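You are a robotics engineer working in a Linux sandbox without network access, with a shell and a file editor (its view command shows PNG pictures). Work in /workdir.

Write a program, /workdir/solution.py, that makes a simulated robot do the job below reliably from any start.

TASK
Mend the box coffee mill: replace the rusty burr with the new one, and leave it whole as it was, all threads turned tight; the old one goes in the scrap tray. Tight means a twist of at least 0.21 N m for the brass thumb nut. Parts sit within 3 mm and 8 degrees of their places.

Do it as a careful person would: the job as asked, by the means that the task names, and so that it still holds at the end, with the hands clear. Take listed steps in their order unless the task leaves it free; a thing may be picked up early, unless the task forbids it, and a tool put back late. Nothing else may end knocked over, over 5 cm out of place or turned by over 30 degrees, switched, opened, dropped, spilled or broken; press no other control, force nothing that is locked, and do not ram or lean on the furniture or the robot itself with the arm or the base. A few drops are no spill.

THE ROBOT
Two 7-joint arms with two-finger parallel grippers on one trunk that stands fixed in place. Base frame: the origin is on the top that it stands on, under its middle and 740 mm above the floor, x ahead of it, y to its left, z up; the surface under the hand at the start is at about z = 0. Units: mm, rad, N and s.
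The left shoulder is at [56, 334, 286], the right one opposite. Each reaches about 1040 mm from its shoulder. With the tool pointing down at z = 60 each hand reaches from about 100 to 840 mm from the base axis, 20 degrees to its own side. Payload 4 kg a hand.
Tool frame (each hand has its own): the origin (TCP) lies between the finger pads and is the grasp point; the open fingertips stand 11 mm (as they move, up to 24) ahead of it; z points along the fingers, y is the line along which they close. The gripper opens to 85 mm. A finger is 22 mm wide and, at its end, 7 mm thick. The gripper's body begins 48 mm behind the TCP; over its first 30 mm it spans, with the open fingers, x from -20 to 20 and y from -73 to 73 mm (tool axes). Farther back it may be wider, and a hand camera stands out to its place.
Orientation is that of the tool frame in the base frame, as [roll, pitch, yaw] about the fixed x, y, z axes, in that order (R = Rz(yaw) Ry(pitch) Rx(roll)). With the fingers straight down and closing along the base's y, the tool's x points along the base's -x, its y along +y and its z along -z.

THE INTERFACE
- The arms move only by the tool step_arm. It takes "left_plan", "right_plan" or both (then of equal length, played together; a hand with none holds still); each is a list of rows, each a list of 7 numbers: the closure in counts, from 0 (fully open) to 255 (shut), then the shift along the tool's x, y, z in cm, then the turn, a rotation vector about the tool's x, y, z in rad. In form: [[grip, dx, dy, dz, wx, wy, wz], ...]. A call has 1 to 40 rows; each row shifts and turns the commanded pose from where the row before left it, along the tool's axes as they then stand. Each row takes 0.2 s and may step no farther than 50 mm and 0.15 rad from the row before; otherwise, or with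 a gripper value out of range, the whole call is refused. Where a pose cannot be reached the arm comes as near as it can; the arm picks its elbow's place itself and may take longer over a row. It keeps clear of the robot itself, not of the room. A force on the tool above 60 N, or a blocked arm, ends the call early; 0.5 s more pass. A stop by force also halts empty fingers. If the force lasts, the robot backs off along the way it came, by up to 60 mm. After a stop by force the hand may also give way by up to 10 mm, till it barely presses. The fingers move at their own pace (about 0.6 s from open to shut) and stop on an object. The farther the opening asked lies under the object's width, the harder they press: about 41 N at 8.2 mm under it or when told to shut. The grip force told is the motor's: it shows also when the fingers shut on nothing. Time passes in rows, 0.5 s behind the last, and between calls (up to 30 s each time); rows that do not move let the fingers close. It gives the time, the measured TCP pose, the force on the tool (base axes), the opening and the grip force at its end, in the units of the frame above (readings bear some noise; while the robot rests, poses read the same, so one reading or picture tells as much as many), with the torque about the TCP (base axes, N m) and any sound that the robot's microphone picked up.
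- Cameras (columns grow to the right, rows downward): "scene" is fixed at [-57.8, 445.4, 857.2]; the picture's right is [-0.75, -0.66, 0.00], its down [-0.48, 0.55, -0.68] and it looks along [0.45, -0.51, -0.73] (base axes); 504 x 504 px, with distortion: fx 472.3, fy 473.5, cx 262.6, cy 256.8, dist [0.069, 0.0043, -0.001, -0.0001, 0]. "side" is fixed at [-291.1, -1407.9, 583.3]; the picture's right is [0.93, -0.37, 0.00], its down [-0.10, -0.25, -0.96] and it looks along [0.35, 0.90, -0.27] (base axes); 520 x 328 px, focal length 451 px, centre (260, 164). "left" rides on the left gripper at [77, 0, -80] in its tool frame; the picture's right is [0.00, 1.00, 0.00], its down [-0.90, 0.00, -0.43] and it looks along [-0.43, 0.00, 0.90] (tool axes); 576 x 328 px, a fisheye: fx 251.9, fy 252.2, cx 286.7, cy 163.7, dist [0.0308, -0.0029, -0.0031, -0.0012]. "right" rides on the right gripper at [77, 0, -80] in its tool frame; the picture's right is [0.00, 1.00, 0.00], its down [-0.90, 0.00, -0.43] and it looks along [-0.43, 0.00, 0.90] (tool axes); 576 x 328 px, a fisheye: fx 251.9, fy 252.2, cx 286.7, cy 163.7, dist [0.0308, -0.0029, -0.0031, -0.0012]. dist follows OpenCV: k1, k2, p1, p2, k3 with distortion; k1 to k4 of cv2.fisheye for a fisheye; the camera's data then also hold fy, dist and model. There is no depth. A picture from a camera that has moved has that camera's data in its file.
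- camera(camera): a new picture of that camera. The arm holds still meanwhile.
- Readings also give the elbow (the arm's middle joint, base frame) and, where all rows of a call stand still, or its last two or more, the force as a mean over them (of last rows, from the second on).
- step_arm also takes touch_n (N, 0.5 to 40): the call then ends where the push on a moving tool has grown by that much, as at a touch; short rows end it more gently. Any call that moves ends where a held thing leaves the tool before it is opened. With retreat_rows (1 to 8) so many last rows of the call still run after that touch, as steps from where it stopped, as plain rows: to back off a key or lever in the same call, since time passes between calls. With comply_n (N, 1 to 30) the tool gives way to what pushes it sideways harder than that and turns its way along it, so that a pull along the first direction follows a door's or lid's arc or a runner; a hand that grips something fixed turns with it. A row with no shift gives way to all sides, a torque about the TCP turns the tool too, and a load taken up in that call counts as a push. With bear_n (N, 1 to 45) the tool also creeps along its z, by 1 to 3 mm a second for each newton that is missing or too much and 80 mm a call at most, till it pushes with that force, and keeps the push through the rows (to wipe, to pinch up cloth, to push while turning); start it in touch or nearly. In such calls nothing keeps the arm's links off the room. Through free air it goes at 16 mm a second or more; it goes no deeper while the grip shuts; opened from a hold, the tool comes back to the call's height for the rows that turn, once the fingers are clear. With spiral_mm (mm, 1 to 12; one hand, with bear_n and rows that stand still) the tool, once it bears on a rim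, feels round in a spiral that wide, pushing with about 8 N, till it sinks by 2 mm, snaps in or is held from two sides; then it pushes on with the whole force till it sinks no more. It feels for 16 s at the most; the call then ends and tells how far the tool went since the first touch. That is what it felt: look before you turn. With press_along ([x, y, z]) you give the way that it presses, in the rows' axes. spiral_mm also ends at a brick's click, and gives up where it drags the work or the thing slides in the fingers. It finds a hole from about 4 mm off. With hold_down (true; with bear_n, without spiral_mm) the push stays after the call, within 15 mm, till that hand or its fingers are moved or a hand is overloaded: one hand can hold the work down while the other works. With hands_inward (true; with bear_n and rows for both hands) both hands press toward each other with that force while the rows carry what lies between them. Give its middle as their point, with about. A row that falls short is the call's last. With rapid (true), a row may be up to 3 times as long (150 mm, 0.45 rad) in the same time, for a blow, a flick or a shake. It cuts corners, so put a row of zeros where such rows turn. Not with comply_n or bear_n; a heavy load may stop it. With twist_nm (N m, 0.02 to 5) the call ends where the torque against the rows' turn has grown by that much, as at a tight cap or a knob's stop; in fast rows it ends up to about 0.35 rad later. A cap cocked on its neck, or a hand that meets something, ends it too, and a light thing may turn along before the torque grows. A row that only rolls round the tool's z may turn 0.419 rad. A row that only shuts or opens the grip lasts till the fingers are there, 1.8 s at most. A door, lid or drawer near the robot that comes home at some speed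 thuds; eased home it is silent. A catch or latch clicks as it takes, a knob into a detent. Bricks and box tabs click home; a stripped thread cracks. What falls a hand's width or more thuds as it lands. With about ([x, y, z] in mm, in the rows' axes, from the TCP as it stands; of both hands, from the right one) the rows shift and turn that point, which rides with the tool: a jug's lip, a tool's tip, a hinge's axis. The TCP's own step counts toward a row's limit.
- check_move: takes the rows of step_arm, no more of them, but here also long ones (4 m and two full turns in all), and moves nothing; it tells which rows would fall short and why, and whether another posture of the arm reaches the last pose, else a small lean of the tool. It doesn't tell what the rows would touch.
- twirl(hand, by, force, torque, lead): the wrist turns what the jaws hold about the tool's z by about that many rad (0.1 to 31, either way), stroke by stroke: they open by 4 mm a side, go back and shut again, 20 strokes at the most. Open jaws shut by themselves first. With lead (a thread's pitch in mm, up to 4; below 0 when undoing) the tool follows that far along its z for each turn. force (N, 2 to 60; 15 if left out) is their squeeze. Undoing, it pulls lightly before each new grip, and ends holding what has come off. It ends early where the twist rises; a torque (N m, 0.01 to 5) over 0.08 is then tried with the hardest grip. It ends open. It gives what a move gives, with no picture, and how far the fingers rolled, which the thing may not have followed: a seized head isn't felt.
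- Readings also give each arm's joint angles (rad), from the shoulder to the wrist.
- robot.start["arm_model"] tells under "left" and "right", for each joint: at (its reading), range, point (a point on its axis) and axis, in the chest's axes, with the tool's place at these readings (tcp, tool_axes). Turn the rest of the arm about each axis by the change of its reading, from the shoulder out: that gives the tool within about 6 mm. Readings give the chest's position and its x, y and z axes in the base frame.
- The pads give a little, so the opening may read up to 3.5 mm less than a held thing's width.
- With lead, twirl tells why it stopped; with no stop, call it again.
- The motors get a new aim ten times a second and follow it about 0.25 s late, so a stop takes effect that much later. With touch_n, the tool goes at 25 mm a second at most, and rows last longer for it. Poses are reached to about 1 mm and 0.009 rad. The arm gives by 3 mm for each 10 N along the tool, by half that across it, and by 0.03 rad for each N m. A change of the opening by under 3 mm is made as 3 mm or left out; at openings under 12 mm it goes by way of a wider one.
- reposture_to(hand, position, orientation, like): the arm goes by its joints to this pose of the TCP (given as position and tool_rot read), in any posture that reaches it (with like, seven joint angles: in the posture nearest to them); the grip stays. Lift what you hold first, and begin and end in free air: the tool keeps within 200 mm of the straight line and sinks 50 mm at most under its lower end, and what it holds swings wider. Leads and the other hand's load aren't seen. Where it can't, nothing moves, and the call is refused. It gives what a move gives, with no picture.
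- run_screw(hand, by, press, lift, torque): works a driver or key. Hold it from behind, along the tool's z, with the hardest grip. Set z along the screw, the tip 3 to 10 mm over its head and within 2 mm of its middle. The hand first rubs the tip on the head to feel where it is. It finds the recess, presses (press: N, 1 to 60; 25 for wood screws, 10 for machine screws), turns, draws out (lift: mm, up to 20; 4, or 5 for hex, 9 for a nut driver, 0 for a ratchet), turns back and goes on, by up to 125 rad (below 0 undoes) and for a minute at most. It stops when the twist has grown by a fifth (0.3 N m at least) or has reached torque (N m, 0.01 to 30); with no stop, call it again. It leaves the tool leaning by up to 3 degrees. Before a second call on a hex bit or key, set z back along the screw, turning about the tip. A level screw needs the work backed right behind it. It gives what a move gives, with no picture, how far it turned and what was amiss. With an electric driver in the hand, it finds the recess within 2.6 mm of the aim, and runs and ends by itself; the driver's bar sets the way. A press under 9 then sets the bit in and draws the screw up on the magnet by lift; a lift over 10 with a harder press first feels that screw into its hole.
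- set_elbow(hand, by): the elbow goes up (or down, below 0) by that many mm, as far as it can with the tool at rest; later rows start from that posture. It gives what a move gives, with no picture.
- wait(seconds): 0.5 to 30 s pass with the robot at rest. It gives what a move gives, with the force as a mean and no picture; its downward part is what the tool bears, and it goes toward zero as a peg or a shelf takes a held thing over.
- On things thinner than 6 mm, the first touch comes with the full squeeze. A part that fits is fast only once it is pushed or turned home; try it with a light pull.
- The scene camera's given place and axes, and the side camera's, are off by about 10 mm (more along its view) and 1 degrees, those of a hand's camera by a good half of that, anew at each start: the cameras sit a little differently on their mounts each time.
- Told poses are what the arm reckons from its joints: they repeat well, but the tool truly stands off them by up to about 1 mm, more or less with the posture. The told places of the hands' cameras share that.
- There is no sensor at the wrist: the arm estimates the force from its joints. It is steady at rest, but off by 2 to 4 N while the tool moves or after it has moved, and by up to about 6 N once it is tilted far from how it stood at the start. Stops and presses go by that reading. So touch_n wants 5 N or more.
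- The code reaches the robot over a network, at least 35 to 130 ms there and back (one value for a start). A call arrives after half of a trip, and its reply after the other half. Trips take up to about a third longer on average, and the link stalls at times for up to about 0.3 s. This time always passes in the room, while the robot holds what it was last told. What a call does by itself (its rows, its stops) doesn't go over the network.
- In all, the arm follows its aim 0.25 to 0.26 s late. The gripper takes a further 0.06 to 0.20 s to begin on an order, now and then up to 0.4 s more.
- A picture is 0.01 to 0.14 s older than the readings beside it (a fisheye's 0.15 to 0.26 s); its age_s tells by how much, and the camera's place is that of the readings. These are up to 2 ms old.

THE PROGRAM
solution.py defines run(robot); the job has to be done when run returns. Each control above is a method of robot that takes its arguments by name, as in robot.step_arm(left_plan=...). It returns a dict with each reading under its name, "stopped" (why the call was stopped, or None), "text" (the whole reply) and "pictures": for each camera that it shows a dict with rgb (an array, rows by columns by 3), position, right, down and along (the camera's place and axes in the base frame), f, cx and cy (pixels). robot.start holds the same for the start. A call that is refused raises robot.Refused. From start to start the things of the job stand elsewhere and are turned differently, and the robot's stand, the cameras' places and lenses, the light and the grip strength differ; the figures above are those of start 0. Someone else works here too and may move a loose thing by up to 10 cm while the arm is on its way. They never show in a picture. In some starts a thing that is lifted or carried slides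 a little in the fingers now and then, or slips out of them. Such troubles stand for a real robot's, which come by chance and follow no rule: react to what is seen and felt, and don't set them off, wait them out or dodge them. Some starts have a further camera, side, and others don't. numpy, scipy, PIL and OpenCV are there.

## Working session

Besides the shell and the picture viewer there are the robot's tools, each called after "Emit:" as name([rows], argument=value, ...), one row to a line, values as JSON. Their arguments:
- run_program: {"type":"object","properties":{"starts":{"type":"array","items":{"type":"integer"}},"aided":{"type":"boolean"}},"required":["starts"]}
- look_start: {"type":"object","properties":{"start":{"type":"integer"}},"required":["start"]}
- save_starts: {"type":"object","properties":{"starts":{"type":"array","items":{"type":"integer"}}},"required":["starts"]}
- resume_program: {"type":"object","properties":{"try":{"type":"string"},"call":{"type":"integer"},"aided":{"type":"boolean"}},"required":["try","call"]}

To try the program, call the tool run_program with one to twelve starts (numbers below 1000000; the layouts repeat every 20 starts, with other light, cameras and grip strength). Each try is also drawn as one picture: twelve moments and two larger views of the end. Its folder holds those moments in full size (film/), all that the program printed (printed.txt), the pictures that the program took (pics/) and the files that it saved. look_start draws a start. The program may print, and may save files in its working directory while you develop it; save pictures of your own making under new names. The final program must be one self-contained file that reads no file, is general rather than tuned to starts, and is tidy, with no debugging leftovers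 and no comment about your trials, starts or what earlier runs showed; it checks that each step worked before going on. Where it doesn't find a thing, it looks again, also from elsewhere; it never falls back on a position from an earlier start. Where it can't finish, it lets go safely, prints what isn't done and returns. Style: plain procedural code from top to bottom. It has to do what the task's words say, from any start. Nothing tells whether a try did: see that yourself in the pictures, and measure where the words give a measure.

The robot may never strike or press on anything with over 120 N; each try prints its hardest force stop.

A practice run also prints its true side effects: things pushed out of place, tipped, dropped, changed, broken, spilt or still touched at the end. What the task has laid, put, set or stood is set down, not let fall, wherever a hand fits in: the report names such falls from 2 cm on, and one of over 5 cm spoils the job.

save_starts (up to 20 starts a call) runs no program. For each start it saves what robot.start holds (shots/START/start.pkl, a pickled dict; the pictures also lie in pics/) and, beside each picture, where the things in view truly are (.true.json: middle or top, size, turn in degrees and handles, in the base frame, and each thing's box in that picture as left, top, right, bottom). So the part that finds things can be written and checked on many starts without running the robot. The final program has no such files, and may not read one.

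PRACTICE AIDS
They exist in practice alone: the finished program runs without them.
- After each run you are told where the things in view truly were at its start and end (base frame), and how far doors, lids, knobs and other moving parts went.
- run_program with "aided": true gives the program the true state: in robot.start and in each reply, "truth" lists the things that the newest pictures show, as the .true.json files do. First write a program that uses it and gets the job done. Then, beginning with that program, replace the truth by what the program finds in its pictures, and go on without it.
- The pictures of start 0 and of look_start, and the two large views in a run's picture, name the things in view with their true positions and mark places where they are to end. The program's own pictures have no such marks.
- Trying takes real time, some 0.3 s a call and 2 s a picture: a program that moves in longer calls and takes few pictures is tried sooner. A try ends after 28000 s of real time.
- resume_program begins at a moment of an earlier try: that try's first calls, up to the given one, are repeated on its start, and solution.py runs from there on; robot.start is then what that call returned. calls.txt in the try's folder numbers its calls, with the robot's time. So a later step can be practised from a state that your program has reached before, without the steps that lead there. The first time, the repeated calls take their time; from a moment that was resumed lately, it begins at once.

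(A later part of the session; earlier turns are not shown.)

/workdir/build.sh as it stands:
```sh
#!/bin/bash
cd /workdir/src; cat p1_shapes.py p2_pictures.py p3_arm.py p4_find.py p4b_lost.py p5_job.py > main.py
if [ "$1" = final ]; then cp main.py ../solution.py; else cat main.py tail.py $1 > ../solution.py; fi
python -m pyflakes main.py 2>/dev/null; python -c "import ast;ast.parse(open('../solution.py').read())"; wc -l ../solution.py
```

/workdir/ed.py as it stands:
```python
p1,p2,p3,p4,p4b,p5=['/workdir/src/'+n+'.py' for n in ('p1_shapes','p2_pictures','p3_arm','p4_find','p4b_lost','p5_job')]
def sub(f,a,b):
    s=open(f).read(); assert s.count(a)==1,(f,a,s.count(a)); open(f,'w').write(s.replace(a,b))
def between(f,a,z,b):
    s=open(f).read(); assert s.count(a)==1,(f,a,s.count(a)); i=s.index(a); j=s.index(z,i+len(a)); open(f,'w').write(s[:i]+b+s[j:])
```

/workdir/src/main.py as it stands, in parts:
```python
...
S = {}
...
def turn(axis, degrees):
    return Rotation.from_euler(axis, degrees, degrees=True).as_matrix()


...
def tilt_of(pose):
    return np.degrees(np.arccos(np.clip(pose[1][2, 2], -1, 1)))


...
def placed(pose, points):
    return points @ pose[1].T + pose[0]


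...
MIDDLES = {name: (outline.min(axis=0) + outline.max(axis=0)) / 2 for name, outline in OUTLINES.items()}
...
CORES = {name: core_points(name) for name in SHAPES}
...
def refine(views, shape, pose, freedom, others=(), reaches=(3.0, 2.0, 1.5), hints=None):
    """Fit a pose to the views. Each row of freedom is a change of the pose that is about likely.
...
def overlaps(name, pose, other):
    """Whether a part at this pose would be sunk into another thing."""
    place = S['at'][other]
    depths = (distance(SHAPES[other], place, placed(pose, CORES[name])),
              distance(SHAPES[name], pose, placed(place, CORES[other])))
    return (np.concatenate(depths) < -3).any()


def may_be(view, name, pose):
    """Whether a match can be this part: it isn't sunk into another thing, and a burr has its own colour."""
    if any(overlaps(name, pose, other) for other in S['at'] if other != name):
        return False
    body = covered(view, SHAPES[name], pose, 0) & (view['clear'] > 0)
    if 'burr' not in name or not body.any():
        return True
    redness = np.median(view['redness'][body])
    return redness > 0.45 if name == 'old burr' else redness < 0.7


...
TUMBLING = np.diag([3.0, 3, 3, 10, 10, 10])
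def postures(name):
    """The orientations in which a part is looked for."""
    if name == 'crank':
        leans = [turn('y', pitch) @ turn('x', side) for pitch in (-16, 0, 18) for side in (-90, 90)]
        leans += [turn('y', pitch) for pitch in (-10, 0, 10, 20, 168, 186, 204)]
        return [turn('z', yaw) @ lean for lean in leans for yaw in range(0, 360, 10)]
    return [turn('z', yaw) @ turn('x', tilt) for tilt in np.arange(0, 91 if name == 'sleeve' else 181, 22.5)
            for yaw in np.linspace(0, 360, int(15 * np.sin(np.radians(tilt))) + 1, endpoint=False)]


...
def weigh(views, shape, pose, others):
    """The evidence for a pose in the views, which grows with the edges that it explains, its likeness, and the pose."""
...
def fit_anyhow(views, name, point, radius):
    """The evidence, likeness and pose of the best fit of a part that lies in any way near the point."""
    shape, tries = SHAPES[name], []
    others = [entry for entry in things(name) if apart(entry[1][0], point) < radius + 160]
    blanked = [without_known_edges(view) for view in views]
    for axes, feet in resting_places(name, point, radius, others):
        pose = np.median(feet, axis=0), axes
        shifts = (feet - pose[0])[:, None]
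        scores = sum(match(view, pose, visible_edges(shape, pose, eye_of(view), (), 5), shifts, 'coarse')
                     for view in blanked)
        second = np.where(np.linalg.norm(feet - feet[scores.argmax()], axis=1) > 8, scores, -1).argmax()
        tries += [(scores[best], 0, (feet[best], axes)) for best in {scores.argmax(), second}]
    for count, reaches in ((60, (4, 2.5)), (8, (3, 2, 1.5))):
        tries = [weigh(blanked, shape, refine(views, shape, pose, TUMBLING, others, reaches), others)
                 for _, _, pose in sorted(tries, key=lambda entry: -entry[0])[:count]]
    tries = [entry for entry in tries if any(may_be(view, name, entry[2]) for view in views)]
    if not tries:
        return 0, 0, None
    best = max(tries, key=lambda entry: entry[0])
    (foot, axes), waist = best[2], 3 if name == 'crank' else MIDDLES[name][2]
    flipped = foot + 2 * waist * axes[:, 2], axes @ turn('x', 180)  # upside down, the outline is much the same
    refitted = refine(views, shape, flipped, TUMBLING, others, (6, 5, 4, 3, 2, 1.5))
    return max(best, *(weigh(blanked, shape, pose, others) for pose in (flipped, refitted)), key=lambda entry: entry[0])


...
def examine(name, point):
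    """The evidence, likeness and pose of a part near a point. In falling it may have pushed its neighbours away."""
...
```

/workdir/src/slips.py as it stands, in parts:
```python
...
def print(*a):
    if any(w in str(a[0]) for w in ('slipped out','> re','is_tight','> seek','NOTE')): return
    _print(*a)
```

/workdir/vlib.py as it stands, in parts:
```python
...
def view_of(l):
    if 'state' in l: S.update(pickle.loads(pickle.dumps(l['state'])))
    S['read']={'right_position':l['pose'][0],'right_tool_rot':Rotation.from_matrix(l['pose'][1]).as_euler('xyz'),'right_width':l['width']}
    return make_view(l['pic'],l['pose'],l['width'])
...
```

View /tmp/a.png

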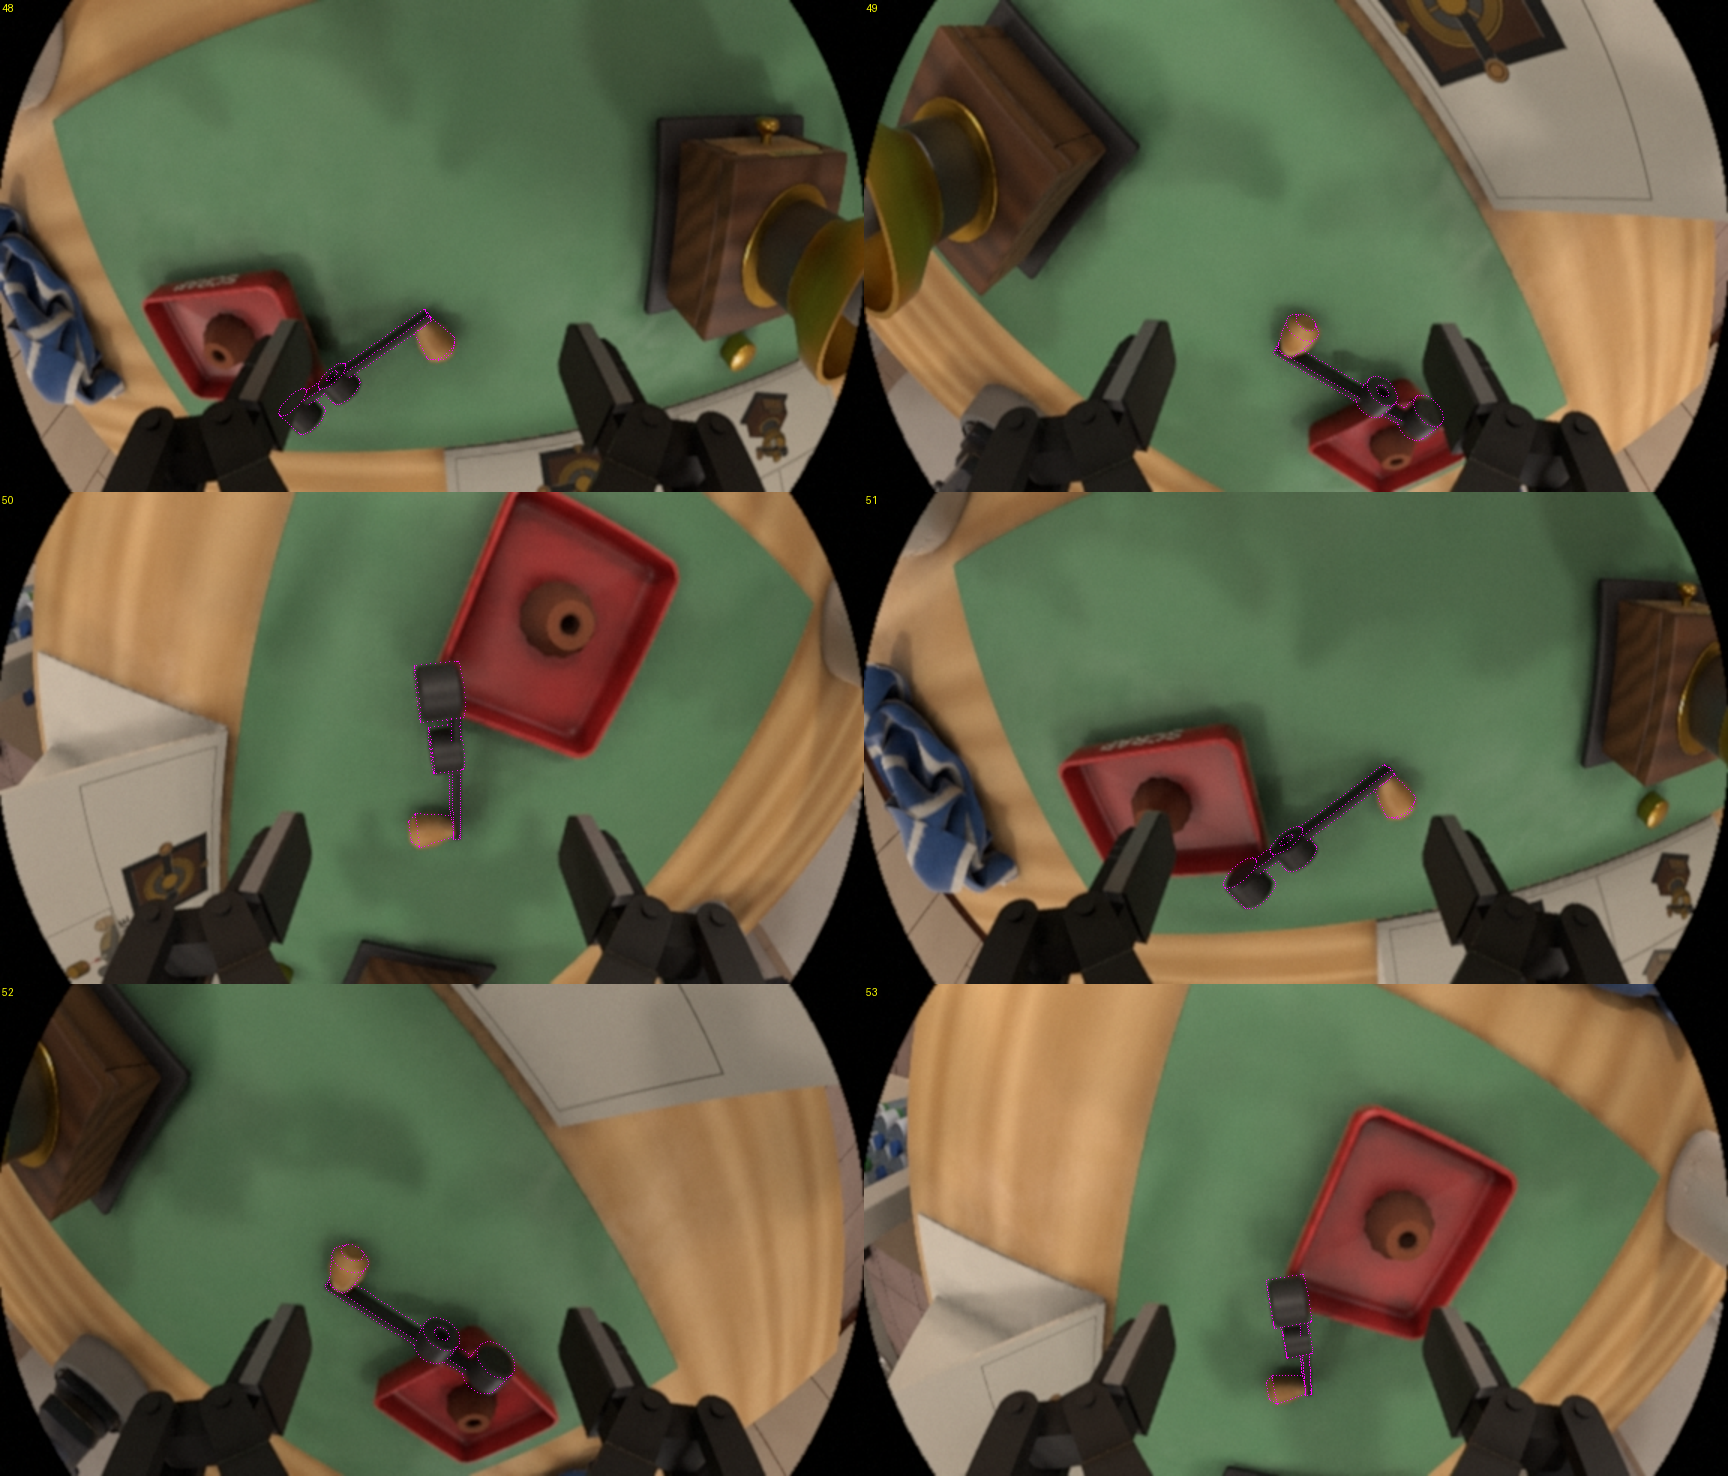

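```bash
cd /workdir && cat > e.py <<'EOF'
from ed import *
between(p4b,"def fit_anyhow(","    shape, tries =",'''def lookalikes(name, pose):
    """The poses that are easily taken for this one: upside down or, for the long crank, swung about either end."""
    (foot, axes), waist = pose, 3 if name == 'crank' else MIDDLES[name][2]
    yield foot + 2 * waist * axes[:, 2], axes @ turn('x', 180)
    for end, axis, angle in product(([-33, 0, 9], [64, 0, 18]), 'xyz', (-22, -10, 10, 22)) if name == 'crank' else ():
        yield foot + (axes - axes @ turn(axis, angle)) @ end, axes @ turn(axis, angle)


def fit_anyhow(views, name, point, radius):
    """The evidence, likeness and pose of the best fit of a part that lies in any way near the point."""
''')
between(p4b,"    best = max(tries, key=lambda entry: entry[0])\n    (foot, axes), waist","\n\ndef viewpoints",'''    best = max(tries, key=lambda entry: entry[0])
    for _ in range(3):
        before, poses = best, list(lookalikes(name, best[2]))
        poses += [refine(views, shape, pose, TUMBLING, others, (6, 5, 4, 3, 2, 1.5)) for pose in poses]
        best = max(best, *(weigh(blanked, shape, pose, others) for pose in poses), key=lambda entry: entry[0])
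        if best[0] < before[0] + 15:
            break
    return best
''')
EOF
python e.py && ./build.sh && cat > t21.py <<'EOF'
import vlib
from vlib import *
L=pickle.load(open('runs/029_start113/log.pkl','rb'))
def old(name):
    leans = [turn('x', 90), turn('x', -90)] + [turn('y', pitch) for pitch in (-10, 0, 10, 20, 186)]
    return [turn('z', yaw) @ lean for lean in leans for yaw in range(0, 360, 10)]
vlib.postures=old
for idx,pt in (((48,49,50),[317.5,-68.8,25]),((51,52,53),[332.4,-126.3,25]),((58,59,60),[305.4,-200.2,23]),((61,62,63),[265.8,128.5,103])):
    vs=[view_of(L[i]) for i in idx]
    vlib.look_round=lambda p:vs
    t=time.time();r=examine('crank',np.array(pt,float)); print(r[0],r[1],placed(r[2],MIDDLES['crank']),tilt_of(r[2]),time.time()-t,flush=True)
EOF
nproc; (OMP_NUM_THREADS=1 python t21.py > /tmp/o1 2>&1 &  OMP_NUM_THREADS=1 python t16.py > /tmp/o2 2>&1; wait); sleep 20; cat /tmp/o1 /tmp/o2
```

```text
1859 ../solution.py
2
260.18796083096197 0.6173675486256249 [ 335.34 -113.     31.27] 84.05271136823691 71.41314172744751
272.46062851409636 0.6191365475567913 [ 335.6  -112.7    31.61] 81.00155561248137 59.8765766620636
-12.752732260031792 0.27005040571210337 [ 263.03 -211.3     5.76] 172.41631508891518 49.57830452919006
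11.0498583327241 0.34400216340132 [213.87 120.87 -23.52] 94.46533651783457 74.58519172668457
027_start6 crank 286 0.71 [287.84 154.32 118.52] 150.1108985376987 true [288.0, 155.0, 118.0] 151 124s
  grip ((array([296.89, 118.77, 104.07]), np.float64(-60.0), 0), 20, 34) 3s
  lean (70, np.float64(85.66569672490266)) (array([337.89, -20.51,  26.76]), np.float64(-210.0), 70) 1s
027_start26 new burr 49 0.54 [419.19 150.18  23.15] 117.39411852530705 true [418.0, 150.0, 23.0] 118 12s
  grip ((array([419.19, 150.18,  34.87]), np.float64(-20.0), 0), 36, 50) 1s
  lean (-30, np.float64(88.92377960080255)) (array([394.37,   0.69,  36.26]), np.float64(-50.0), -30) 0s
027_start26 new burr 16 0.44 [391.18  54.98  24.07] 115.59911514816326 true [390.0, 55.0, 23.0] 117 14s
  grip ((array([390.91,  56.48,  36.72]), np.float64(-80.0), -30), 36, 50) 1s
  lean (70, np.float64(23.209832158011956)) (array([170.68, -56.8 ,  23.6 ]), np.float64(-170.0), 70) 2s
027_start26 new burr 24 0.39 [457.62 190.77  18.33] 95.30751339006513 true [390.0, 55.0, 23.0] 117 7s
026_start9 nut 72 0.71 [280.94 197.33 111.68] 79.37631786006354 true [280.0, 196.0, 113.0] 107 11s
  grip ((array([272.11, 186.8 , 128.19]), np.float64(-130.0), 15), 27, 33) 5s
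  lean (-30, np.float64(35.89256708953747)) (array([358.04,  17.83,  44.18]), np.float64(-130.0), -30) 0s
026_start2 new burr 45 0.55 [361.3   -3.16  30.56] 52.14141226405726 true [359.0, -4.0, 29.0] 47 20s
  grip ((array([353.51,   1.34,  42.28]), np.float64(-30.0), 0), 36, 50) 1s
  lean (50, np.float64(4.890468646728282)) (array([272.47, -41.23,  35.15]), np.float64(-30.0), 50) 0s
```

```bash
cd /workdir && cat > e.py <<'EOF'
from ed import *
sub(p4b,"""        leans = [turn('y', pitch) @ turn('x', side) for pitch in (-16, 0, 18) for side in (-90, 90)]
        leans += [turn('y', pitch) for pitch in (-10, 0, 10, 20, 168, 186, 204)]
""","""        leans = [turn('x', 90), turn('x', -90)] + [turn('y', pitch) for pitch in (-10, 0, 10, 20, 186)]
""")
between(p4b,"    tries = [entry for entry in tries if any(may_be(","\n\ndef viewpoints",'''    best = -np.inf, 0, None
    for _ in range(4):
        before, tries = best, [entry for entry in tries if any(may_be(view, name, entry[2]) for view in views)]
        best = max([best] + tries, key=lambda entry: entry[0])
        if best[0] <= before[0] + 15:
            break
        poses = list(lookalikes(name, best[2]))
        poses += [refine(views, shape, pose, TUMBLING, others, (6, 5, 4, 3, 2, 1.5)) for pose in poses]
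        tries = [weigh(blanked, shape, pose, others) for pose in poses]
    return best
''')
sub(p4,"""    if any(overlaps(name, pose, other) for other in S['at'] if other != name):
        return False
""","""    sunk = placed(pose, CORES[name])[:, 2].min() < -5
    if sunk or any(overlaps(name, pose, other) for other in S['at'] if other != name):
        return False
""")
EOF
python e.py && ./build.sh && sed -i '/^def old/,/^vlib.postures/d' t21.py && (OMP_NUM_THREADS=1 python t21.py > /tmp/o1 2>&1 &  OMP_NUM_THREADS=1 python t16.py > /tmp/o2 2>&1; wait); cat /tmp/o1 /tmp/o2
```

```text
1858 ../solution.py
260.18796083096197 0.6173675486256249 [ 335.34 -113.     31.27] 84.05271136823691 81.84324765205383
272.46062851409636 0.6191365475567913 [ 335.6  -112.7    31.61] 81.00155561248137 56.60248899459839
-12.752732260031792 0.27005040571210337 [ 263.03 -211.3     5.76] 172.41631508891518 53.91137409210205
-45.82132031937502 0.1710446313695679 [212.76 149.16  22.7 ] 96.23011825081792 64.71661877632141
027_start6 crank 277 0.72 [287.95 154.52 118.14] 152.25749194775017 true [288.0, 155.0, 118.0] 151 82s
  grip ((array([300.35, 114.59, 108.13]), np.float64(-50.0), 0), 20, 34) 1s
  lean (70, np.float64(89.61020584540562)) (array([185.27,  75.66,  24.04]), np.float64(-50.0), 70) 2s
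027_start26 new burr 49 0.54 [419.19 150.18  23.15] 117.39411852530705 true [418.0, 150.0, 23.0] 118 11s
  grip ((array([419.19, 150.18,  34.87]), np.float64(-20.0), 0), 36, 50) 1s
  lean (-30, np.float64(88.92377960080255)) (array([394.37,   0.69,  36.26]), np.float64(-50.0), -30) 1s
027_start26 new burr 16 0.44 [391.18  54.98  24.07] 115.59911514816326 true [390.0, 55.0, 23.0] 117 15s
  grip ((array([390.91,  56.48,  36.72]), np.float64(-80.0), -30), 36, 50) 1s
  lean (70, np.float64(23.209832158011956)) (array([170.68, -56.8 ,  23.6 ]), np.float64(-170.0), 70) 3s
027_start26 new burr 24 0.39 [457.62 190.77  18.33] 95.30751339006513 true [390.0, 55.0, 23.0] 117 8s
026_start9 nut 72 0.71 [280.94 197.33 111.68] 79.37631786006354 true [280.0, 196.0, 113.0] 107 13s
  grip ((array([272.11, 186.8 , 128.19]), np.float64(-130.0), 15), 27, 33) 6s
  lean (-30, np.float64(35.89256708953747)) (array([358.04,  17.83,  44.18]), np.float64(-130.0), -30) 0s
026_start2 new burr 45 0.55 [361.3   -3.16  30.56] 52.14141226405726 true [359.0, -4.0, 29.0] 47 18s
  grip ((array([353.51,   1.34,  42.28]), np.float64(-30.0), 0), 36, 50) 2s
  lean (50, np.float64(4.890468646728282)) (array([272.47, -41.23,  35.15]), np.float64(-30.0), 50) 0s
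```

```bash
cd /workdir && awk 'length>120' src/p*.py; ./build.sh final; grep -c "DEBUG\|pickle\|open(" solution.py
```

```text
1781 ../solution.py
0
```

Emit:
run_program(starts=[144,145,146,147,148,149,150,151,152,153,154,155])

```text
start 144: the program ran to its end; ended at 585 s after 287 calls; force stops 0; side effects: none; picture: runs/030_start144/film.png
truly, at the start (base frame, mm): new burr middle [210.0, 97.0, 20.0], turned -49.0 degrees; grinding ring middle [265.0, 230.0, 79.0], turned -90.0 degrees; brass hopper middle [265.0, 230.0, 110.0], turned -90.0 degrees; spacer sleeve middle [265.0, 230.0, 118.0], turned -90.0 degrees; crank handle middle [265.0, 216.0, 149.0], turned -90.0 degrees; brass thumb nut middle [265.0, 230.0, 157.0], turned -90.0 degrees; rusty burr middle [265.0, 230.0, 78.0], turned -90.0 degrees; scrap tray inside top [305.0, -100.0, 12.0], turned -90.0 degrees; box coffee mill leaflet middle [550.0, 230.0, 133.0], turned -90.0 degrees; scrap tray middle [305.0, -100.0, 20.0], turned -90.0 degrees; box mill body middle [265.0, 230.0, 84.0], turned -90.0 degrees; box mill drawer middle [258.0, 230.0, 31.0], slid to 0.0 (shut 0.0, open 60.0); filter jug lid middle [880.0, 140.0, 393.0], turned 40.0 degrees; filter hopper middle [880.0, 140.0, 313.0], turned 40.0 degrees
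truly, at the end (base frame, mm): new burr middle [265.0, 230.0, 78.0], turned -99.0 degrees; grinding ring middle [265.0, 230.0, 79.0], turned -80.0 degrees; brass hopper middle [265.0, 230.0, 110.0], turned -90.0 degrees; spacer sleeve middle [265.0, 230.0, 118.0], turned -90.0 degrees; crank handle middle [265.0, 216.0, 149.0], turned -90.0 degrees; brass thumb nut middle [265.0, 229.0, 156.0], turned 69.0 degrees; rusty burr middle [303.0, -102.0, 24.0], turned -80.0 degrees; scrap tray inside top [305.0, -100.0, 12.0], turned -90.0 degrees; scrap tray middle [305.0, -100.0, 20.0], turned -90.0 degrees; blue napkin middle [284.0, -321.0, 25.0], its own corners [[300.0, -289.0, 1.0], [394.0, -329.0, 1.0], [316.0, -270.0, 36.0], [164.0, -302.0, 30.0]], 18% lying open; box mill body middle [265.0, 229.0, 84.0], turned -90.0 degrees; box mill drawer middle [258.0, 229.0, 31.0], slid to 0.0 (shut 0.0, open 60.0); green board middle [285.0, 230.0, 4.0], turned -90.0 degrees
truly, parts that move: box mill drawer slides from 0 (shut) to 60 (open) mm: 0 at the start, 0 to 0 on the way, 0 at the end
The mill is mended and the old burr lies in the scrap tray.

start 145: the program ran to its end; ended at 610 s after 313 calls; force stops 0; side effects: none; picture: runs/030_start145/film.png
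truly, at the start (base frame, mm): new burr middle [255.0, -85.0, 20.0], turned -90.0 degrees; grinding ring middle [315.0, 130.0, 79.0], turned -90.0 degrees; brass hopper middle [315.0, 130.0, 110.0], turned -90.0 degrees; spacer sleeve middle [315.0, 130.0, 118.0], turned -90.0 degrees; crank handle middle [315.0, 116.0, 149.0], turned -90.0 degrees; brass thumb nut middle [315.0, 130.0, 157.0], turned -90.0 degrees; rusty burr middle [315.0, 130.0, 78.0], turned -90.0 degrees; scrap tray inside top [355.0, -200.0, 12.0], turned -90.0 degrees; box mill body middle [315.0, 130.0, 84.0], turned -90.0 degrees; box mill drawer middle [308.0, 130.0, 31.0], slid to 0.0 (shut 0.0, open 60.0); green board middle [335.0, 130.0, 4.0], turned -90.0 degrees; box coffee mill leaflet middle [600.0, 130.0, 133.0], turned -90.0 degrees; scrap tray middle [355.0, -200.0, 20.0], turned -90.0 degrees
truly, at the end (base frame, mm): new burr middle [314.0, 130.0, 78.0], turned -90.0 degrees; grinding ring middle [314.0, 130.0, 79.0], turned -83.0 degrees; brass hopper middle [314.0, 130.0, 110.0], turned -90.0 degrees; spacer sleeve middle [315.0, 130.0, 118.0], turned -91.0 degrees; crank handle middle [315.0, 116.0, 148.0], turned -91.0 degrees; brass thumb nut middle [315.0, 129.0, 156.0], turned 60.0 degrees; rusty burr middle [354.0, -200.0, 24.0], turned -79.0 degrees; scrap tray inside top [355.0, -200.0, 12.0], turned -90.0 degrees; scrap tray middle [355.0, -200.0, 20.0], turned -90.0 degrees; blue napkin middle [334.0, -421.0, 25.0], its own corners [[350.0, -389.0, 1.0], [444.0, -429.0, 1.0], [366.0, -370.0, 36.0], [214.0, -402.0, 30.0]], 18% lying open; box mill body middle [315.0, 129.0, 84.0], turned -89.0 degrees; box mill drawer middle [308.0, 129.0, 31.0], slid to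 0.0 (shut 0.0, open 60.0); green board middle [335.0, 130.0, 4.0], turned -90.0 degrees
truly, parts that move: box mill drawer slides from 0 (shut) to 60 (open) mm: 0 at the start, 0 to 0 on the way, 0 at the end
The nut slipped out of the fingers.
The mill is mended and the old burr lies in the scrap tray.

start 146: the program ran to its end; ended at 624 s after 303 calls; force stops 0; side effects: none; picture: runs/030_start146/film.png
truly, at the start (base frame, mm): new burr middle [206.0, -70.0, 20.0], turned 160.0 degrees; grinding ring middle [265.0, 180.0, 79.0], turned -90.0 degrees; brass hopper middle [265.0, 180.0, 110.0], turned -90.0 degrees; spacer sleeve middle [265.0, 180.0, 118.0], turned -90.0 degrees; crank handle middle [265.0, 166.0, 149.0], turned -90.0 degrees; brass thumb nut middle [265.0, 180.0, 157.0], turned -90.0 degrees; scrap tray inside top [305.0, -150.0, 12.0], turned -90.0 degrees; scrap tray middle [305.0, -150.0, 20.0], turned -90.0 degrees; box coffee mill leaflet middle [558.0, 231.0, 133.0], turned -90.0 degrees; box mill body middle [265.0, 180.0, 84.0], turned -90.0 degrees; box mill drawer middle [258.0, 180.0, 31.0], slid to 0.0 (shut 0.0, open 60.0); green board middle [285.0, 180.0, 4.0], turned -90.0 degrees; blue napkin middle [284.0, -371.0, 25.0], its own corners [[300.0, -339.0, 1.0], [394.0, -379.0, 1.0], [316.0, -320.0, 36.0], [164.0, -352.0, 30.0]], 18% lying open
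truly, at the end (base frame, mm): new burr middle [264.0, 181.0, 78.0], turned 150.0 degrees; grinding ring middle [264.0, 182.0, 79.0], turned -90.0 degrees; brass hopper middle [264.0, 180.0, 110.0], turned -89.0 degrees; spacer sleeve middle [264.0, 180.0, 118.0], turned -91.0 degrees; crank handle middle [265.0, 167.0, 148.0], turned -90.0 degrees; brass thumb nut middle [265.0, 180.0, 156.0], turned 35.0 degrees; rusty burr middle [307.0, -152.0, 24.0], turned -74.0 degrees; scrap tray inside top [305.0, -150.0, 12.0], turned -90.0 degrees; scrap tray middle [305.0, -150.0, 20.0], turned -90.0 degrees; blue napkin middle [284.0, -371.0, 25.0], its own corners [[300.0, -339.0, 1.0], [394.0, -379.0, 1.0], [316.0, -320.0, 36.0], [164.0, -352.0, 30.0]], 18% lying open; box mill body middle [265.0, 180.0, 84.0], turned -90.0 degrees; box mill drawer middle [258.0, 180.0, 31.0], slid to 0.0 (shut 0.0, open 60.0)
truly, parts that move: box mill drawer slides from 0 (shut) to 60 (open) mm: 0 at the start, 0 to 0 on the way, 0 at the end
The mill is mended and the old burr lies in the scrap tray.

start 147: the program ran to its end; ended at 751 s after 340 calls; force stops 0; side effects: none; picture: runs/030_start147/film.png
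truly, at the start (base frame, mm): new burr middle [213.0, -226.0, 20.0], turned -136.0 degrees; grinding ring middle [265.0, 80.0, 79.0], turned -90.0 degrees; brass hopper middle [265.0, 80.0, 110.0], turned -90.0 degrees; spacer sleeve middle [265.0, 80.0, 118.0], turned -90.0 degrees; crank handle middle [265.0, 66.0, 149.0], turned -90.0 degrees; brass thumb nut middle [265.0, 80.0, 157.0], turned -90.0 degrees; scrap tray inside top [305.0, -250.0, 12.0], turned -90.0 degrees; scrap tray middle [305.0, -250.0, 20.0], turned -90.0 degrees; box coffee mill leaflet middle [557.0, 22.0, 133.0], turned -90.0 degrees; box mill body middle [265.0, 80.0, 84.0], turned -90.0 degrees; box mill drawer middle [258.0, 80.0, 31.0], slid to 0.0 (shut 0.0, open 60.0); green board middle [285.0, 80.0, 4.0], turned -90.0 degrees; blue napkin middle [284.0, -471.0, 25.0], its own corners [[300.0, -439.0, 1.0], [394.0, -479.0, 1.0], [316.0, -420.0, 36.0], [164.0, -452.0, 30.0]], 18% lying open
truly, at the end (base frame, mm): new burr middle [266.0, 79.0, 78.0], turned 176.0 degrees; grinding ring middle [265.0, 79.0, 79.0], turned -85.0 degrees; brass hopper middle [266.0, 78.0, 110.0], turned 154.0 degrees; spacer sleeve middle [266.0, 79.0, 118.0], turned -84.0 degrees; crank handle middle [267.0, 66.0, 148.0], turned -86.0 degrees; brass thumb nut middle [266.0, 79.0, 156.0], turned 23.0 degrees; rusty burr middle [304.0, -250.0, 24.0], turned -75.0 degrees; scrap tray inside top [305.0, -250.0, 12.0], turned -90.0 degrees; scrap tray middle [305.0, -250.0, 20.0], turned -90.0 degrees; blue napkin middle [284.0, -471.0, 25.0], its own corners [[300.0, -439.0, 1.0], [394.0, -479.0, 1.0], [316.0, -420.0, 36.0], [164.0, -452.0, 30.0]], 18% lying open; box mill body middle [266.0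, 79.0, 84.0], turned -85.0 degrees; box coffee mill leaflet middle [557.0, 22.0, 133.0], turned -90.0 degrees; box mill drawer middle [259.0, 78.0, 31.0], slid to 0.0 (shut 0.0, open 60.0); green board middle [285.0, 80.0, 4.0], turned -90.0 degrees
truly, parts that move: box mill drawer slides from 0 (shut) to 60 (open) mm: 0 at the start, 0 to 0 on the way, 0 at the end
The mill is mended and the old burr lies in the scrap tray.

start 148: the program ran to its end; ended at 537 s after 267 calls; force stops 0; side effects: none; picture: runs/030_start148/film.png
truly, at the start (base frame, mm): new burr middle [253.0, 19.0, 20.0], turned -29.0 degrees; grinding ring middle [315.0, 130.0, 79.0], turned -90.0 degrees; brass hopper middle [315.0, 130.0, 110.0], turned -90.0 degrees; spacer sleeve middle [315.0, 130.0, 118.0], turned -90.0 degrees; crank handle middle [315.0, 116.0, 149.0], turned -90.0 degrees; brass thumb nut middle [315.0, 130.0, 157.0], turned -90.0 degrees; scrap tray inside top [317.0, -91.0, 12.0], turned 28.0 degrees; scrap tray middle [317.0, -91.0, 20.0], turned 28.0 degrees; box mill body middle [315.0, 130.0, 84.0], turned -90.0 degrees; box mill drawer middle [308.0, 130.0, 31.0], slid to 0.0 (shut 0.0, open 60.0); green board middle [335.0, 130.0, 4.0], turned -90.0 degrees; box coffee mill leaflet middle [600.0, 130.0, 133.0], turned -90.0 degrees
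truly, at the end (base frame, mm): new burr middle [315.0, 130.0, 78.0], turned -41.0 degrees; grinding ring middle [315.0, 131.0, 79.0], turned -110.0 degrees; brass hopper middle [315.0, 130.0, 110.0], turned -90.0 degrees; spacer sleeve middle [316.0, 130.0, 118.0], turned -89.0 degrees; crank handle middle [315.0, 115.0, 148.0], turned -89.0 degrees; brass thumb nut middle [450.0, 155.0, 17.0], turned -62.0 degrees; rusty burr middle [318.0, -89.0, 24.0], turned -89.0 degrees; scrap tray inside top [317.0, -91.0, 12.0], turned 28.0 degrees; box mill body middle [315.0, 129.0, 84.0], turned -90.0 degrees; box mill drawer middle [308.0, 129.0, 31.0], slid to 0.0 (shut 0.0, open 60.0); green board middle [335.0, 130.0, 4.0], turned -90.0 degrees; box coffee mill leaflet middle [600.0, 130.0, 133.0], turned -90.0 degrees; scrap tray middle [317.0, -91.0, 20.0], turned 28.0 degrees
truly, parts that move: box mill drawer slides from 0 (shut) to 60 (open) mm: 0 at the start, 0 to 0 on the way, 0 at the end
Not done, from putting the mill together with the new burr on: the crank could not be taken

start 149: the program ran to its end; ended at 1474 s after 539 calls; force stops 0; side effects: none; picture: runs/030_start149/film.png
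truly, at the start (base frame, mm): new burr middle [191.0, 29.0, 20.0], turned -14.0 degrees; grinding ring middle [265.0, 180.0, 79.0], turned -90.0 degrees; brass hopper middle [265.0, 180.0, 110.0], turned -90.0 degrees; spacer sleeve middle [265.0, 180.0, 118.0], turned -90.0 degrees; crank handle middle [265.0, 166.0, 149.0], turned -90.0 degrees; brass thumb nut middle [265.0, 180.0, 157.0], turned -90.0 degrees; scrap tray inside top [305.0, -150.0, 12.0], turned -90.0 degrees; box coffee mill leaflet middle [557.0, 175.0, 133.0], turned -88.0 degrees; box mill body middle [265.0, 180.0, 84.0], turned -90.0 degrees; scrap tray middle [305.0, -150.0, 20.0], turned -90.0 degrees; box mill drawer middle [258.0, 180.0, 31.0], slid to 0.0 (shut 0.0, open 60.0); green board middle [285.0, 180.0, 4.0], turned -90.0 degrees
truly, at the end (base frame, mm): new burr middle [266.0, 179.0, 78.0], turned -44.0 degrees; grinding ring middle [267.0, 179.0, 79.0], turned -88.0 degrees; brass hopper middle [266.0, 179.0, 110.0], turned -87.0 degrees; spacer sleeve middle [267.0, 179.0, 118.0], turned 133.0 degrees; crank handle middle [267.0, 165.0, 148.0], turned -88.0 degrees; brass thumb nut middle [266.0, 178.0, 156.0], turned 80.0 degrees; rusty burr middle [304.0, -152.0, 24.0], turned -78.0 degrees; scrap tray inside top [305.0, -150.0, 12.0], turned -90.0 degrees; scrap tray middle [305.0, -150.0, 20.0], turned -90.0 degrees; blue napkin middle [283.0, -373.0, 22.0], its own corners [[300.0, -339.0, 1.0], [391.0, -377.0, 1.0], [321.0, -319.0, 38.0], [160.0, -357.0, 31.0]], 19% lying open; box mill body middle [266.0, 178.0, 84.0], turned -88.0 degrees; box mill drawer middle [259.0, 178.0, 31.0], slid to 0.0 (shut 0.0, open 60.0); green board middle [285.0, 180.0, 4.0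], turned -90.0 degrees
truly, parts that move: box mill drawer slides from 0 (shut) to 60 (open) mm: 0 at the start, 0 to 0 on the way, 0 at the end
The nut slipped out of the fingers.
The nut slipped out of the fingers.
The new burr slipped out of the fingers.
The new burr slipped out of the fingers.
The sleeve slipped out of the fingers.
The crank slipped out of the fingers.
The mill is mended and the old burr lies in the scrap tray.

start 150: the program ran to its end; ended at 710 s after 343 calls; force stops 0; side effects: none; picture: runs/030_start150/film.png
truly, at the start (base frame, mm): new burr middle [195.0, -30.0, 20.0], turned 23.0 degrees; grinding ring middle [265.0, 130.0, 79.0], turned -90.0 degrees; brass hopper middle [265.0, 130.0, 110.0], turned -90.0 degrees; spacer sleeve middle [265.0, 130.0, 118.0], turned -90.0 degrees; crank handle middle [265.0, 116.0, 149.0], turned -90.0 degrees; brass thumb nut middle [265.0, 130.0, 157.0], turned -90.0 degrees; rusty burr middle [265.0, 130.0, 78.0], turned -90.0 degrees; scrap tray inside top [227.0, -138.0, 12.0], turned -95.0 degrees; box coffee mill leaflet middle [550.0, 130.0, 133.0], turned -90.0 degrees; box mill body middle [265.0, 130.0, 84.0], turned -90.0 degrees; box mill drawer middle [258.0, 130.0, 31.0], slid to 0.0 (shut 0.0, open 60.0); green board middle [285.0, 130.0, 4.0], turned -90.0 degrees; scrap tray middle [227.0, -138.0, 20.0], turned -95.0 degrees; filter hopper middle [880.0, 40.0, 313.0], turned 40.0 degrees
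truly, at the end (base frame, mm): new burr middle [264.0, 131.0, 78.0], turned -57.0 degrees; grinding ring middle [265.0, 131.0, 79.0], turned -88.0 degrees; brass hopper middle [264.0, 131.0, 110.0], turned -89.0 degrees; spacer sleeve middle [264.0, 131.0, 118.0], turned -91.0 degrees; crank handle middle [264.0, 117.0, 148.0], turned -91.0 degrees; brass thumb nut middle [264.0, 130.0, 156.0], turned 9.0 degrees; rusty burr middle [228.0, -139.0, 24.0], turned -80.0 degrees; scrap tray inside top [227.0, -138.0, 12.0], turned -95.0 degrees; scrap tray middle [227.0, -138.0, 20.0], turned -95.0 degrees; blue napkin middle [284.0, -421.0, 25.0], its own corners [[300.0, -389.0, 1.0], [394.0, -429.0, 1.0], [316.0, -370.0, 36.0], [164.0, -402.0, 30.0]], 18% lying open; box mill body middle [264.0, 130.0, 84.0], turned -90.0 degrees; box mill drawer middle [257.0, 130.0, 31.0], slid to 0.0 (shut 0.0, open 60.0); green board middle [285.0, 130.0, 4.0], turned -90.0 degrees
truly, parts that move: box mill drawer slides from 0 (shut) to 60 (open) mm: 0 at the start, 0 to 0 on the way, 0 at the end
The hopper slipped out of the fingers.
The mill is mended and the old burr lies in the scrap tray.

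start 151: the program ran to its end; ended at 562 s after 293 calls; force stops 0; side effects: none; picture: runs/030_start151/film.png
truly, at the start (base frame, mm): new burr middle [202.0, -157.0, 20.0], turned -64.0 degrees; grinding ring middle [265.0, 30.0, 79.0], turned -90.0 degrees; brass hopper middle [265.0, 30.0, 110.0], turned -90.0 degrees; spacer sleeve middle [265.0, 30.0, 118.0], turned -90.0 degrees; crank handle middle [265.0, 16.0, 149.0], turned -90.0 degrees; brass thumb nut middle [265.0, 30.0, 157.0], turned -90.0 degrees; rusty burr middle [265.0, 30.0, 78.0], turned -90.0 degrees; scrap tray inside top [222.0, -272.0, 12.0], turned 92.0 degrees; box coffee mill leaflet middle [559.0, 50.0, 133.0], turned -90.0 degrees; box mill body middle [265.0, 30.0, 84.0], turned -90.0 degrees; box mill drawer middle [258.0, 30.0, 31.0], slid to 0.0 (shut 0.0, open 60.0); green board middle [285.0, 30.0, 4.0], turned -90.0 degrees; blue napkin middle [284.0, -521.0, 25.0], its own corners [[300.0, -489.0, 1.0], [394.0, -529.0, 1.0], [316.0, -470.0, 36.0], [164.0, -502.0, 30.0]], 18% lying open; scrap tray middle [222.0, -272.0, 20.0], turned 92.0 degrees; coffee bean jar lid middle [870.0, 100.0, 256.0], turned 180.0 degrees; coffee bean jar middle [870.0, 100.0, 190.0], turned 180.0 degrees
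truly, at the end (base frame, mm): new burr middle [265.0, 29.0, 78.0], turned -134.0 degrees; grinding ring middle [266.0, 29.0, 79.0], turned -108.0 degrees; brass hopper middle [266.0, 29.0, 110.0], turned -89.0 degrees; spacer sleeve middle [265.0, 29.0, 118.0], turned -88.0 degrees; crank handle middle [266.0, 16.0, 148.0], turned -88.0 degrees; brass thumb nut middle [265.0, 29.0, 156.0], turned 16.0 degrees; rusty burr middle [223.0, -273.0, 24.0], turned -68.0 degrees; scrap tray inside top [222.0, -272.0, 12.0], turned 92.0 degrees; scrap tray middle [222.0, -272.0, 20.0], turned 92.0 degrees; blue napkin middle [284.0, -521.0, 25.0], its own corners [[300.0, -489.0, 1.0], [394.0, -529.0, 1.0], [316.0, -470.0, 36.0], [164.0, -502.0, 30.0]], 18% lying open; box mill body middle [265.0, 29.0, 84.0], turned -88.0 degrees; box mill drawer middle [258.0, 29.0, 31.0], slid to 0.0 (shut 0.0, open 60.0); green board middle [285.0, 30.0, 4.0], turned -90.0 degrees
truly, parts that move: box mill drawer slides from 0 (shut) to 60 (open) mm: 0 at the start, 0 to 0 on the way, 0 at the end
The mill is mended and the old burr lies in the scrap tray.

start 152: the program ran to its end; ended at 573 s after 291 calls; force stops 0; side effects: none; picture: runs/030_start152/film.png
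truly, at the start (base frame, mm): new burr middle [183.0, -49.0, 20.0], turned -168.0 degrees; grinding ring middle [265.0, 230.0, 79.0], turned -90.0 degrees; brass hopper middle [265.0, 230.0, 110.0], turned -90.0 degrees; spacer sleeve middle [265.0, 230.0, 118.0], turned -90.0 degrees; crank handle middle [265.0, 216.0, 149.0], turned -90.0 degrees; brass thumb nut middle [265.0, 230.0, 157.0], turned -90.0 degrees; rusty burr middle [265.0, 230.0, 78.0], turned -90.0 degrees; scrap tray inside top [305.0, -100.0, 12.0], turned -90.0 degrees; scrap tray middle [305.0, -100.0, 20.0], turned -90.0 degrees; box coffee mill leaflet middle [562.0, 213.0, 133.0], turned -91.0 degrees; box mill body middle [265.0, 230.0, 84.0], turned -90.0 degrees; box mill drawer middle [258.0, 230.0, 31.0], slid to 0.0 (shut 0.0, open 60.0); green board middle [285.0, 230.0, 4.0], turned -90.0 degrees
truly, at the end (base frame, mm): new burr middle [266.0, 230.0, 78.0], turned 171.0 degrees; grinding ring middle [266.0, 229.0, 79.0], turned -69.0 degrees; brass hopper middle [266.0, 229.0, 110.0], turned -90.0 degrees; spacer sleeve middle [265.0, 230.0, 118.0], turned -90.0 degrees; crank handle middle [266.0, 216.0, 148.0], turned -89.0 degrees; brass thumb nut middle [265.0, 229.0, 156.0], turned 65.0 degrees; rusty burr middle [307.0, -100.0, 24.0], turned -79.0 degrees; scrap tray inside top [305.0, -100.0, 12.0], turned -90.0 degrees; scrap tray middle [305.0, -100.0, 20.0], turned -90.0 degrees; blue napkin middle [284.0, -321.0, 25.0], its own corners [[300.0, -289.0, 1.0], [394.0, -329.0, 1.0], [316.0, -270.0, 36.0], [164.0, -302.0, 30.0]], 18% lying open; box mill body middle [265.0, 229.0, 84.0], turned -90.0 degrees; box mill drawer middle [258.0, 229.0, 31.0], slid to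 0.0 (shut 0.0, open 60.0); green board middle [285.0, 230.0, 4.0], turned -90.0 degrees
truly, parts that move: box mill drawer slides from 0 (shut) to 60 (open) mm: 0 at the start, 0 to 0 on the way, 0 at the end
The mill is mended and the old burr lies in the scrap tray.

start 153: the program ran to its end; ended at 587 s after 295 calls; force stops 0; side effects: none; picture: runs/030_start153/film.png
truly, at the start (base frame, mm): new burr middle [195.0, -47.0, 20.0], turned -174.0 degrees; grinding ring middle [265.0, 130.0, 79.0], turned -90.0 degrees; brass hopper middle [265.0, 130.0, 110.0], turned -90.0 degrees; spacer sleeve middle [265.0, 130.0, 118.0], turned -90.0 degrees; crank handle middle [265.0, 116.0, 149.0], turned -90.0 degrees; brass thumb nut middle [265.0, 130.0, 157.0], turned -90.0 degrees; rusty burr middle [265.0, 130.0, 78.0], turned -90.0 degrees; scrap tray inside top [305.0, -200.0, 12.0], turned -90.0 degrees; box coffee mill leaflet middle [550.0, 130.0, 133.0], turned -90.0 degrees; scrap tray middle [305.0, -200.0, 20.0], turned -90.0 degrees; box mill body middle [265.0, 130.0, 84.0], turned -90.0 degrees; box mill drawer middle [258.0, 130.0, 31.0], slid to 0.0 (shut 0.0, open 60.0); green board middle [285.0, 130.0, 4.0], turned -90.0 degrees; instant coffee jar lid middle [870.0, 320.0, 256.0], turned 180.0 degrees; coffee bean jar lid middle [870.0, 200.0, 256.0], turned 180.0 degrees; instant coffee jar middle [870.0, 320.0, 190.0], turned 180.0 degrees
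truly, at the end (base frame, mm): new burr middle [263.0, 131.0, 78.0], turned 176.0 degrees; grinding ring middle [263.0, 131.0, 79.0], turned -89.0 degrees; brass hopper middle [263.0, 131.0, 110.0], turned -89.0 degrees; spacer sleeve middle [263.0, 131.0, 118.0], turned -89.0 degrees; crank handle middle [264.0, 117.0, 149.0], turned -90.0 degrees; brass thumb nut middle [264.0, 130.0, 156.0], turned 58.0 degrees; rusty burr middle [303.0, -202.0, 24.0], turned -79.0 degrees; scrap tray inside top [305.0, -200.0, 12.0], turned -90.0 degrees; scrap tray middle [305.0, -200.0, 20.0], turned -90.0 degrees; blue napkin middle [284.0, -421.0, 25.0], its own corners [[300.0, -389.0, 1.0], [394.0, -429.0, 1.0], [316.0, -370.0, 36.0], [164.0, -402.0, 30.0]], 18% lying open; box mill body middle [264.0, 130.0, 84.0], turned -90.0 degrees; box mill drawer middle [257.0, 130.0, 31.0], slid to 0.0 (shut 0.0, open 60.0)
truly, parts that move: box mill drawer slides from 0 (shut) to 60 (open) mm: 0 at the start, 0 to 0 on the way, 0 at the end
The ring slipped out of the fingers.
The mill is mended and the old burr lies in the scrap tray.

start 154: the program ran to its end; ended at 577 s after 294 calls; force stops 0; side effects: none; picture: runs/030_start154/film.png
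truly, at the start (base frame, mm): new burr middle [202.0, -86.0, 20.0], turned -19.0 degrees; grinding ring middle [265.0, 180.0, 79.0], turned -90.0 degrees; brass hopper middle [265.0, 180.0, 110.0], turned -90.0 degrees; spacer sleeve middle [265.0, 180.0, 118.0], turned -90.0 degrees; crank handle middle [265.0, 166.0, 149.0], turned -90.0 degrees; brass thumb nut middle [265.0, 180.0, 157.0], turned -90.0 degrees; rusty burr middle [265.0, 180.0, 78.0], turned -90.0 degrees; scrap tray inside top [305.0, -150.0, 12.0], turned -90.0 degrees; box coffee mill leaflet middle [556.0, 177.0, 133.0], turned -89.0 degrees; instant coffee jar lid middle [870.0, 370.0, 256.0], turned 180.0 degrees; scrap tray middle [305.0, -150.0, 20.0], turned -90.0 degrees; instant coffee jar middle [870.0, 370.0, 190.0], turned 180.0 degrees; coffee bean jar lid middle [870.0, 250.0, 256.0], turned 180.0 degrees; box mill body middle [265.0, 180.0, 84.0], turned -90.0 degrees; box mill drawer middle [258.0, 180.0, 31.0], slid to 0.0 (shut 0.0, open 60.0); coffee bean jar middle [870.0, 250.0, 190.0], turned 180.0 degrees
truly, at the end (base frame, mm): new burr middle [264.0, 180.0, 78.0], turned -25.0 degrees; grinding ring middle [263.0, 180.0, 79.0], turned -89.0 degrees; brass hopper middle [264.0, 179.0, 110.0], turned -90.0 degrees; spacer sleeve middle [264.0, 179.0, 118.0], turned -90.0 degrees; crank handle middle [264.0, 166.0, 149.0], turned -91.0 degrees; brass thumb nut middle [264.0, 179.0, 156.0], turned 38.0 degrees; rusty burr middle [303.0, -152.0, 24.0], turned -74.0 degrees; scrap tray inside top [305.0, -150.0, 12.0], turned -90.0 degrees; scrap tray middle [305.0, -150.0, 20.0], turned -90.0 degrees; blue napkin middle [284.0, -371.0, 25.0], its own corners [[300.0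, -339.0, 1.0], [394.0, -379.0, 1.0], [316.0, -320.0, 36.0], [164.0, -352.0, 30.0]], 18% lying open; box mill body middle [264.0, 179.0, 84.0], turned -90.0 degrees; box mill drawer middle [257.0, 179.0, 31.0], slid to 0.0 (shut 0.0, open 60.0); green board middle [285.0, 180.0, 4.0], turned -90.0 degrees
truly, parts that move: box mill drawer slides from 0 (shut) to 60 (open) mm: 0 at the start, 0 to 0 on the way, 0 at the end
The mill is mended and the old burr lies in the scrap tray.

start 155: the program ran to its end; ended at 591 s after 285 calls; force stops 0; side effects: none; picture: runs/030_start155/film.png
truly, at the start (base frame, mm): new burr middle [237.0, 59.0, 20.0], turned -39.0 degrees; grinding ring middle [315.0, 230.0, 79.0], turned -90.0 degrees; brass hopper middle [315.0, 230.0, 110.0], turned -90.0 degrees; spacer sleeve middle [315.0, 230.0, 118.0], turned -90.0 degrees; crank handle middle [315.0, 216.0, 149.0], turned -90.0 degrees; brass thumb nut middle [315.0, 230.0, 157.0], turned -90.0 degrees; scrap tray inside top [350.0, -16.0, 12.0], turned -145.0 degrees; scrap tray middle [350.0, -16.0, 20.0], turned -145.0 degrees; box mill body middle [315.0, 230.0, 84.0], turned -90.0 degrees; box mill drawer middle [308.0, 230.0, 31.0], slid to 0.0 (shut 0.0, open 60.0); box coffee mill leaflet middle [600.0, 230.0, 133.0], turned -90.0 degrees; green board middle [335.0, 230.0, 4.0], turned -90.0 degrees
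truly, at the end (base frame, mm): new burr middle [315.0, 231.0, 78.0], turned -50.0 degrees; grinding ring middle [315.0, 231.0, 79.0], turned -84.0 degrees; brass hopper middle [315.0, 231.0, 110.0], turned -92.0 degrees; spacer sleeve middle [315.0, 231.0, 118.0], turned -90.0 degrees; crank handle middle [316.0, 217.0, 148.0], turned -90.0 degrees; brass thumb nut middle [315.0, 230.0, 156.0], turned 53.0 degrees; rusty burr middle [347.0, -16.0, 24.0], turned -86.0 degrees; scrap tray inside top [350.0, -16.0, 12.0], turned -145.0 degrees; scrap tray middle [350.0, -16.0, 20.0], turned -145.0 degrees; blue napkin middle [334.0, -321.0, 25.0], its own corners [[350.0, -289.0, 1.0], [444.0, -329.0, 1.0], [366.0, -270.0, 36.0], [214.0, -302.0, 30.0]], 18% lying open; box mill body middle [315.0, 230.0, 84.0], turned -90.0 degrees; box mill drawer middle [309.0, 230.0, 31.0], slid to 0.0 (shut 0.0, open 60.0); green board middle [335.0, 230.0, 4.0], turned -90.0 degrees; box coffee mill leaflet middle [600.0, 230.0, 133.0], turned -90.0 degrees
truly, parts that move: box mill drawer slides from 0 (shut) to 60 (open) mm: 0 at the start, 0 to 0 on the way, 0 at the end
The mill is mended and the old burr lies in the scrap tray.
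```

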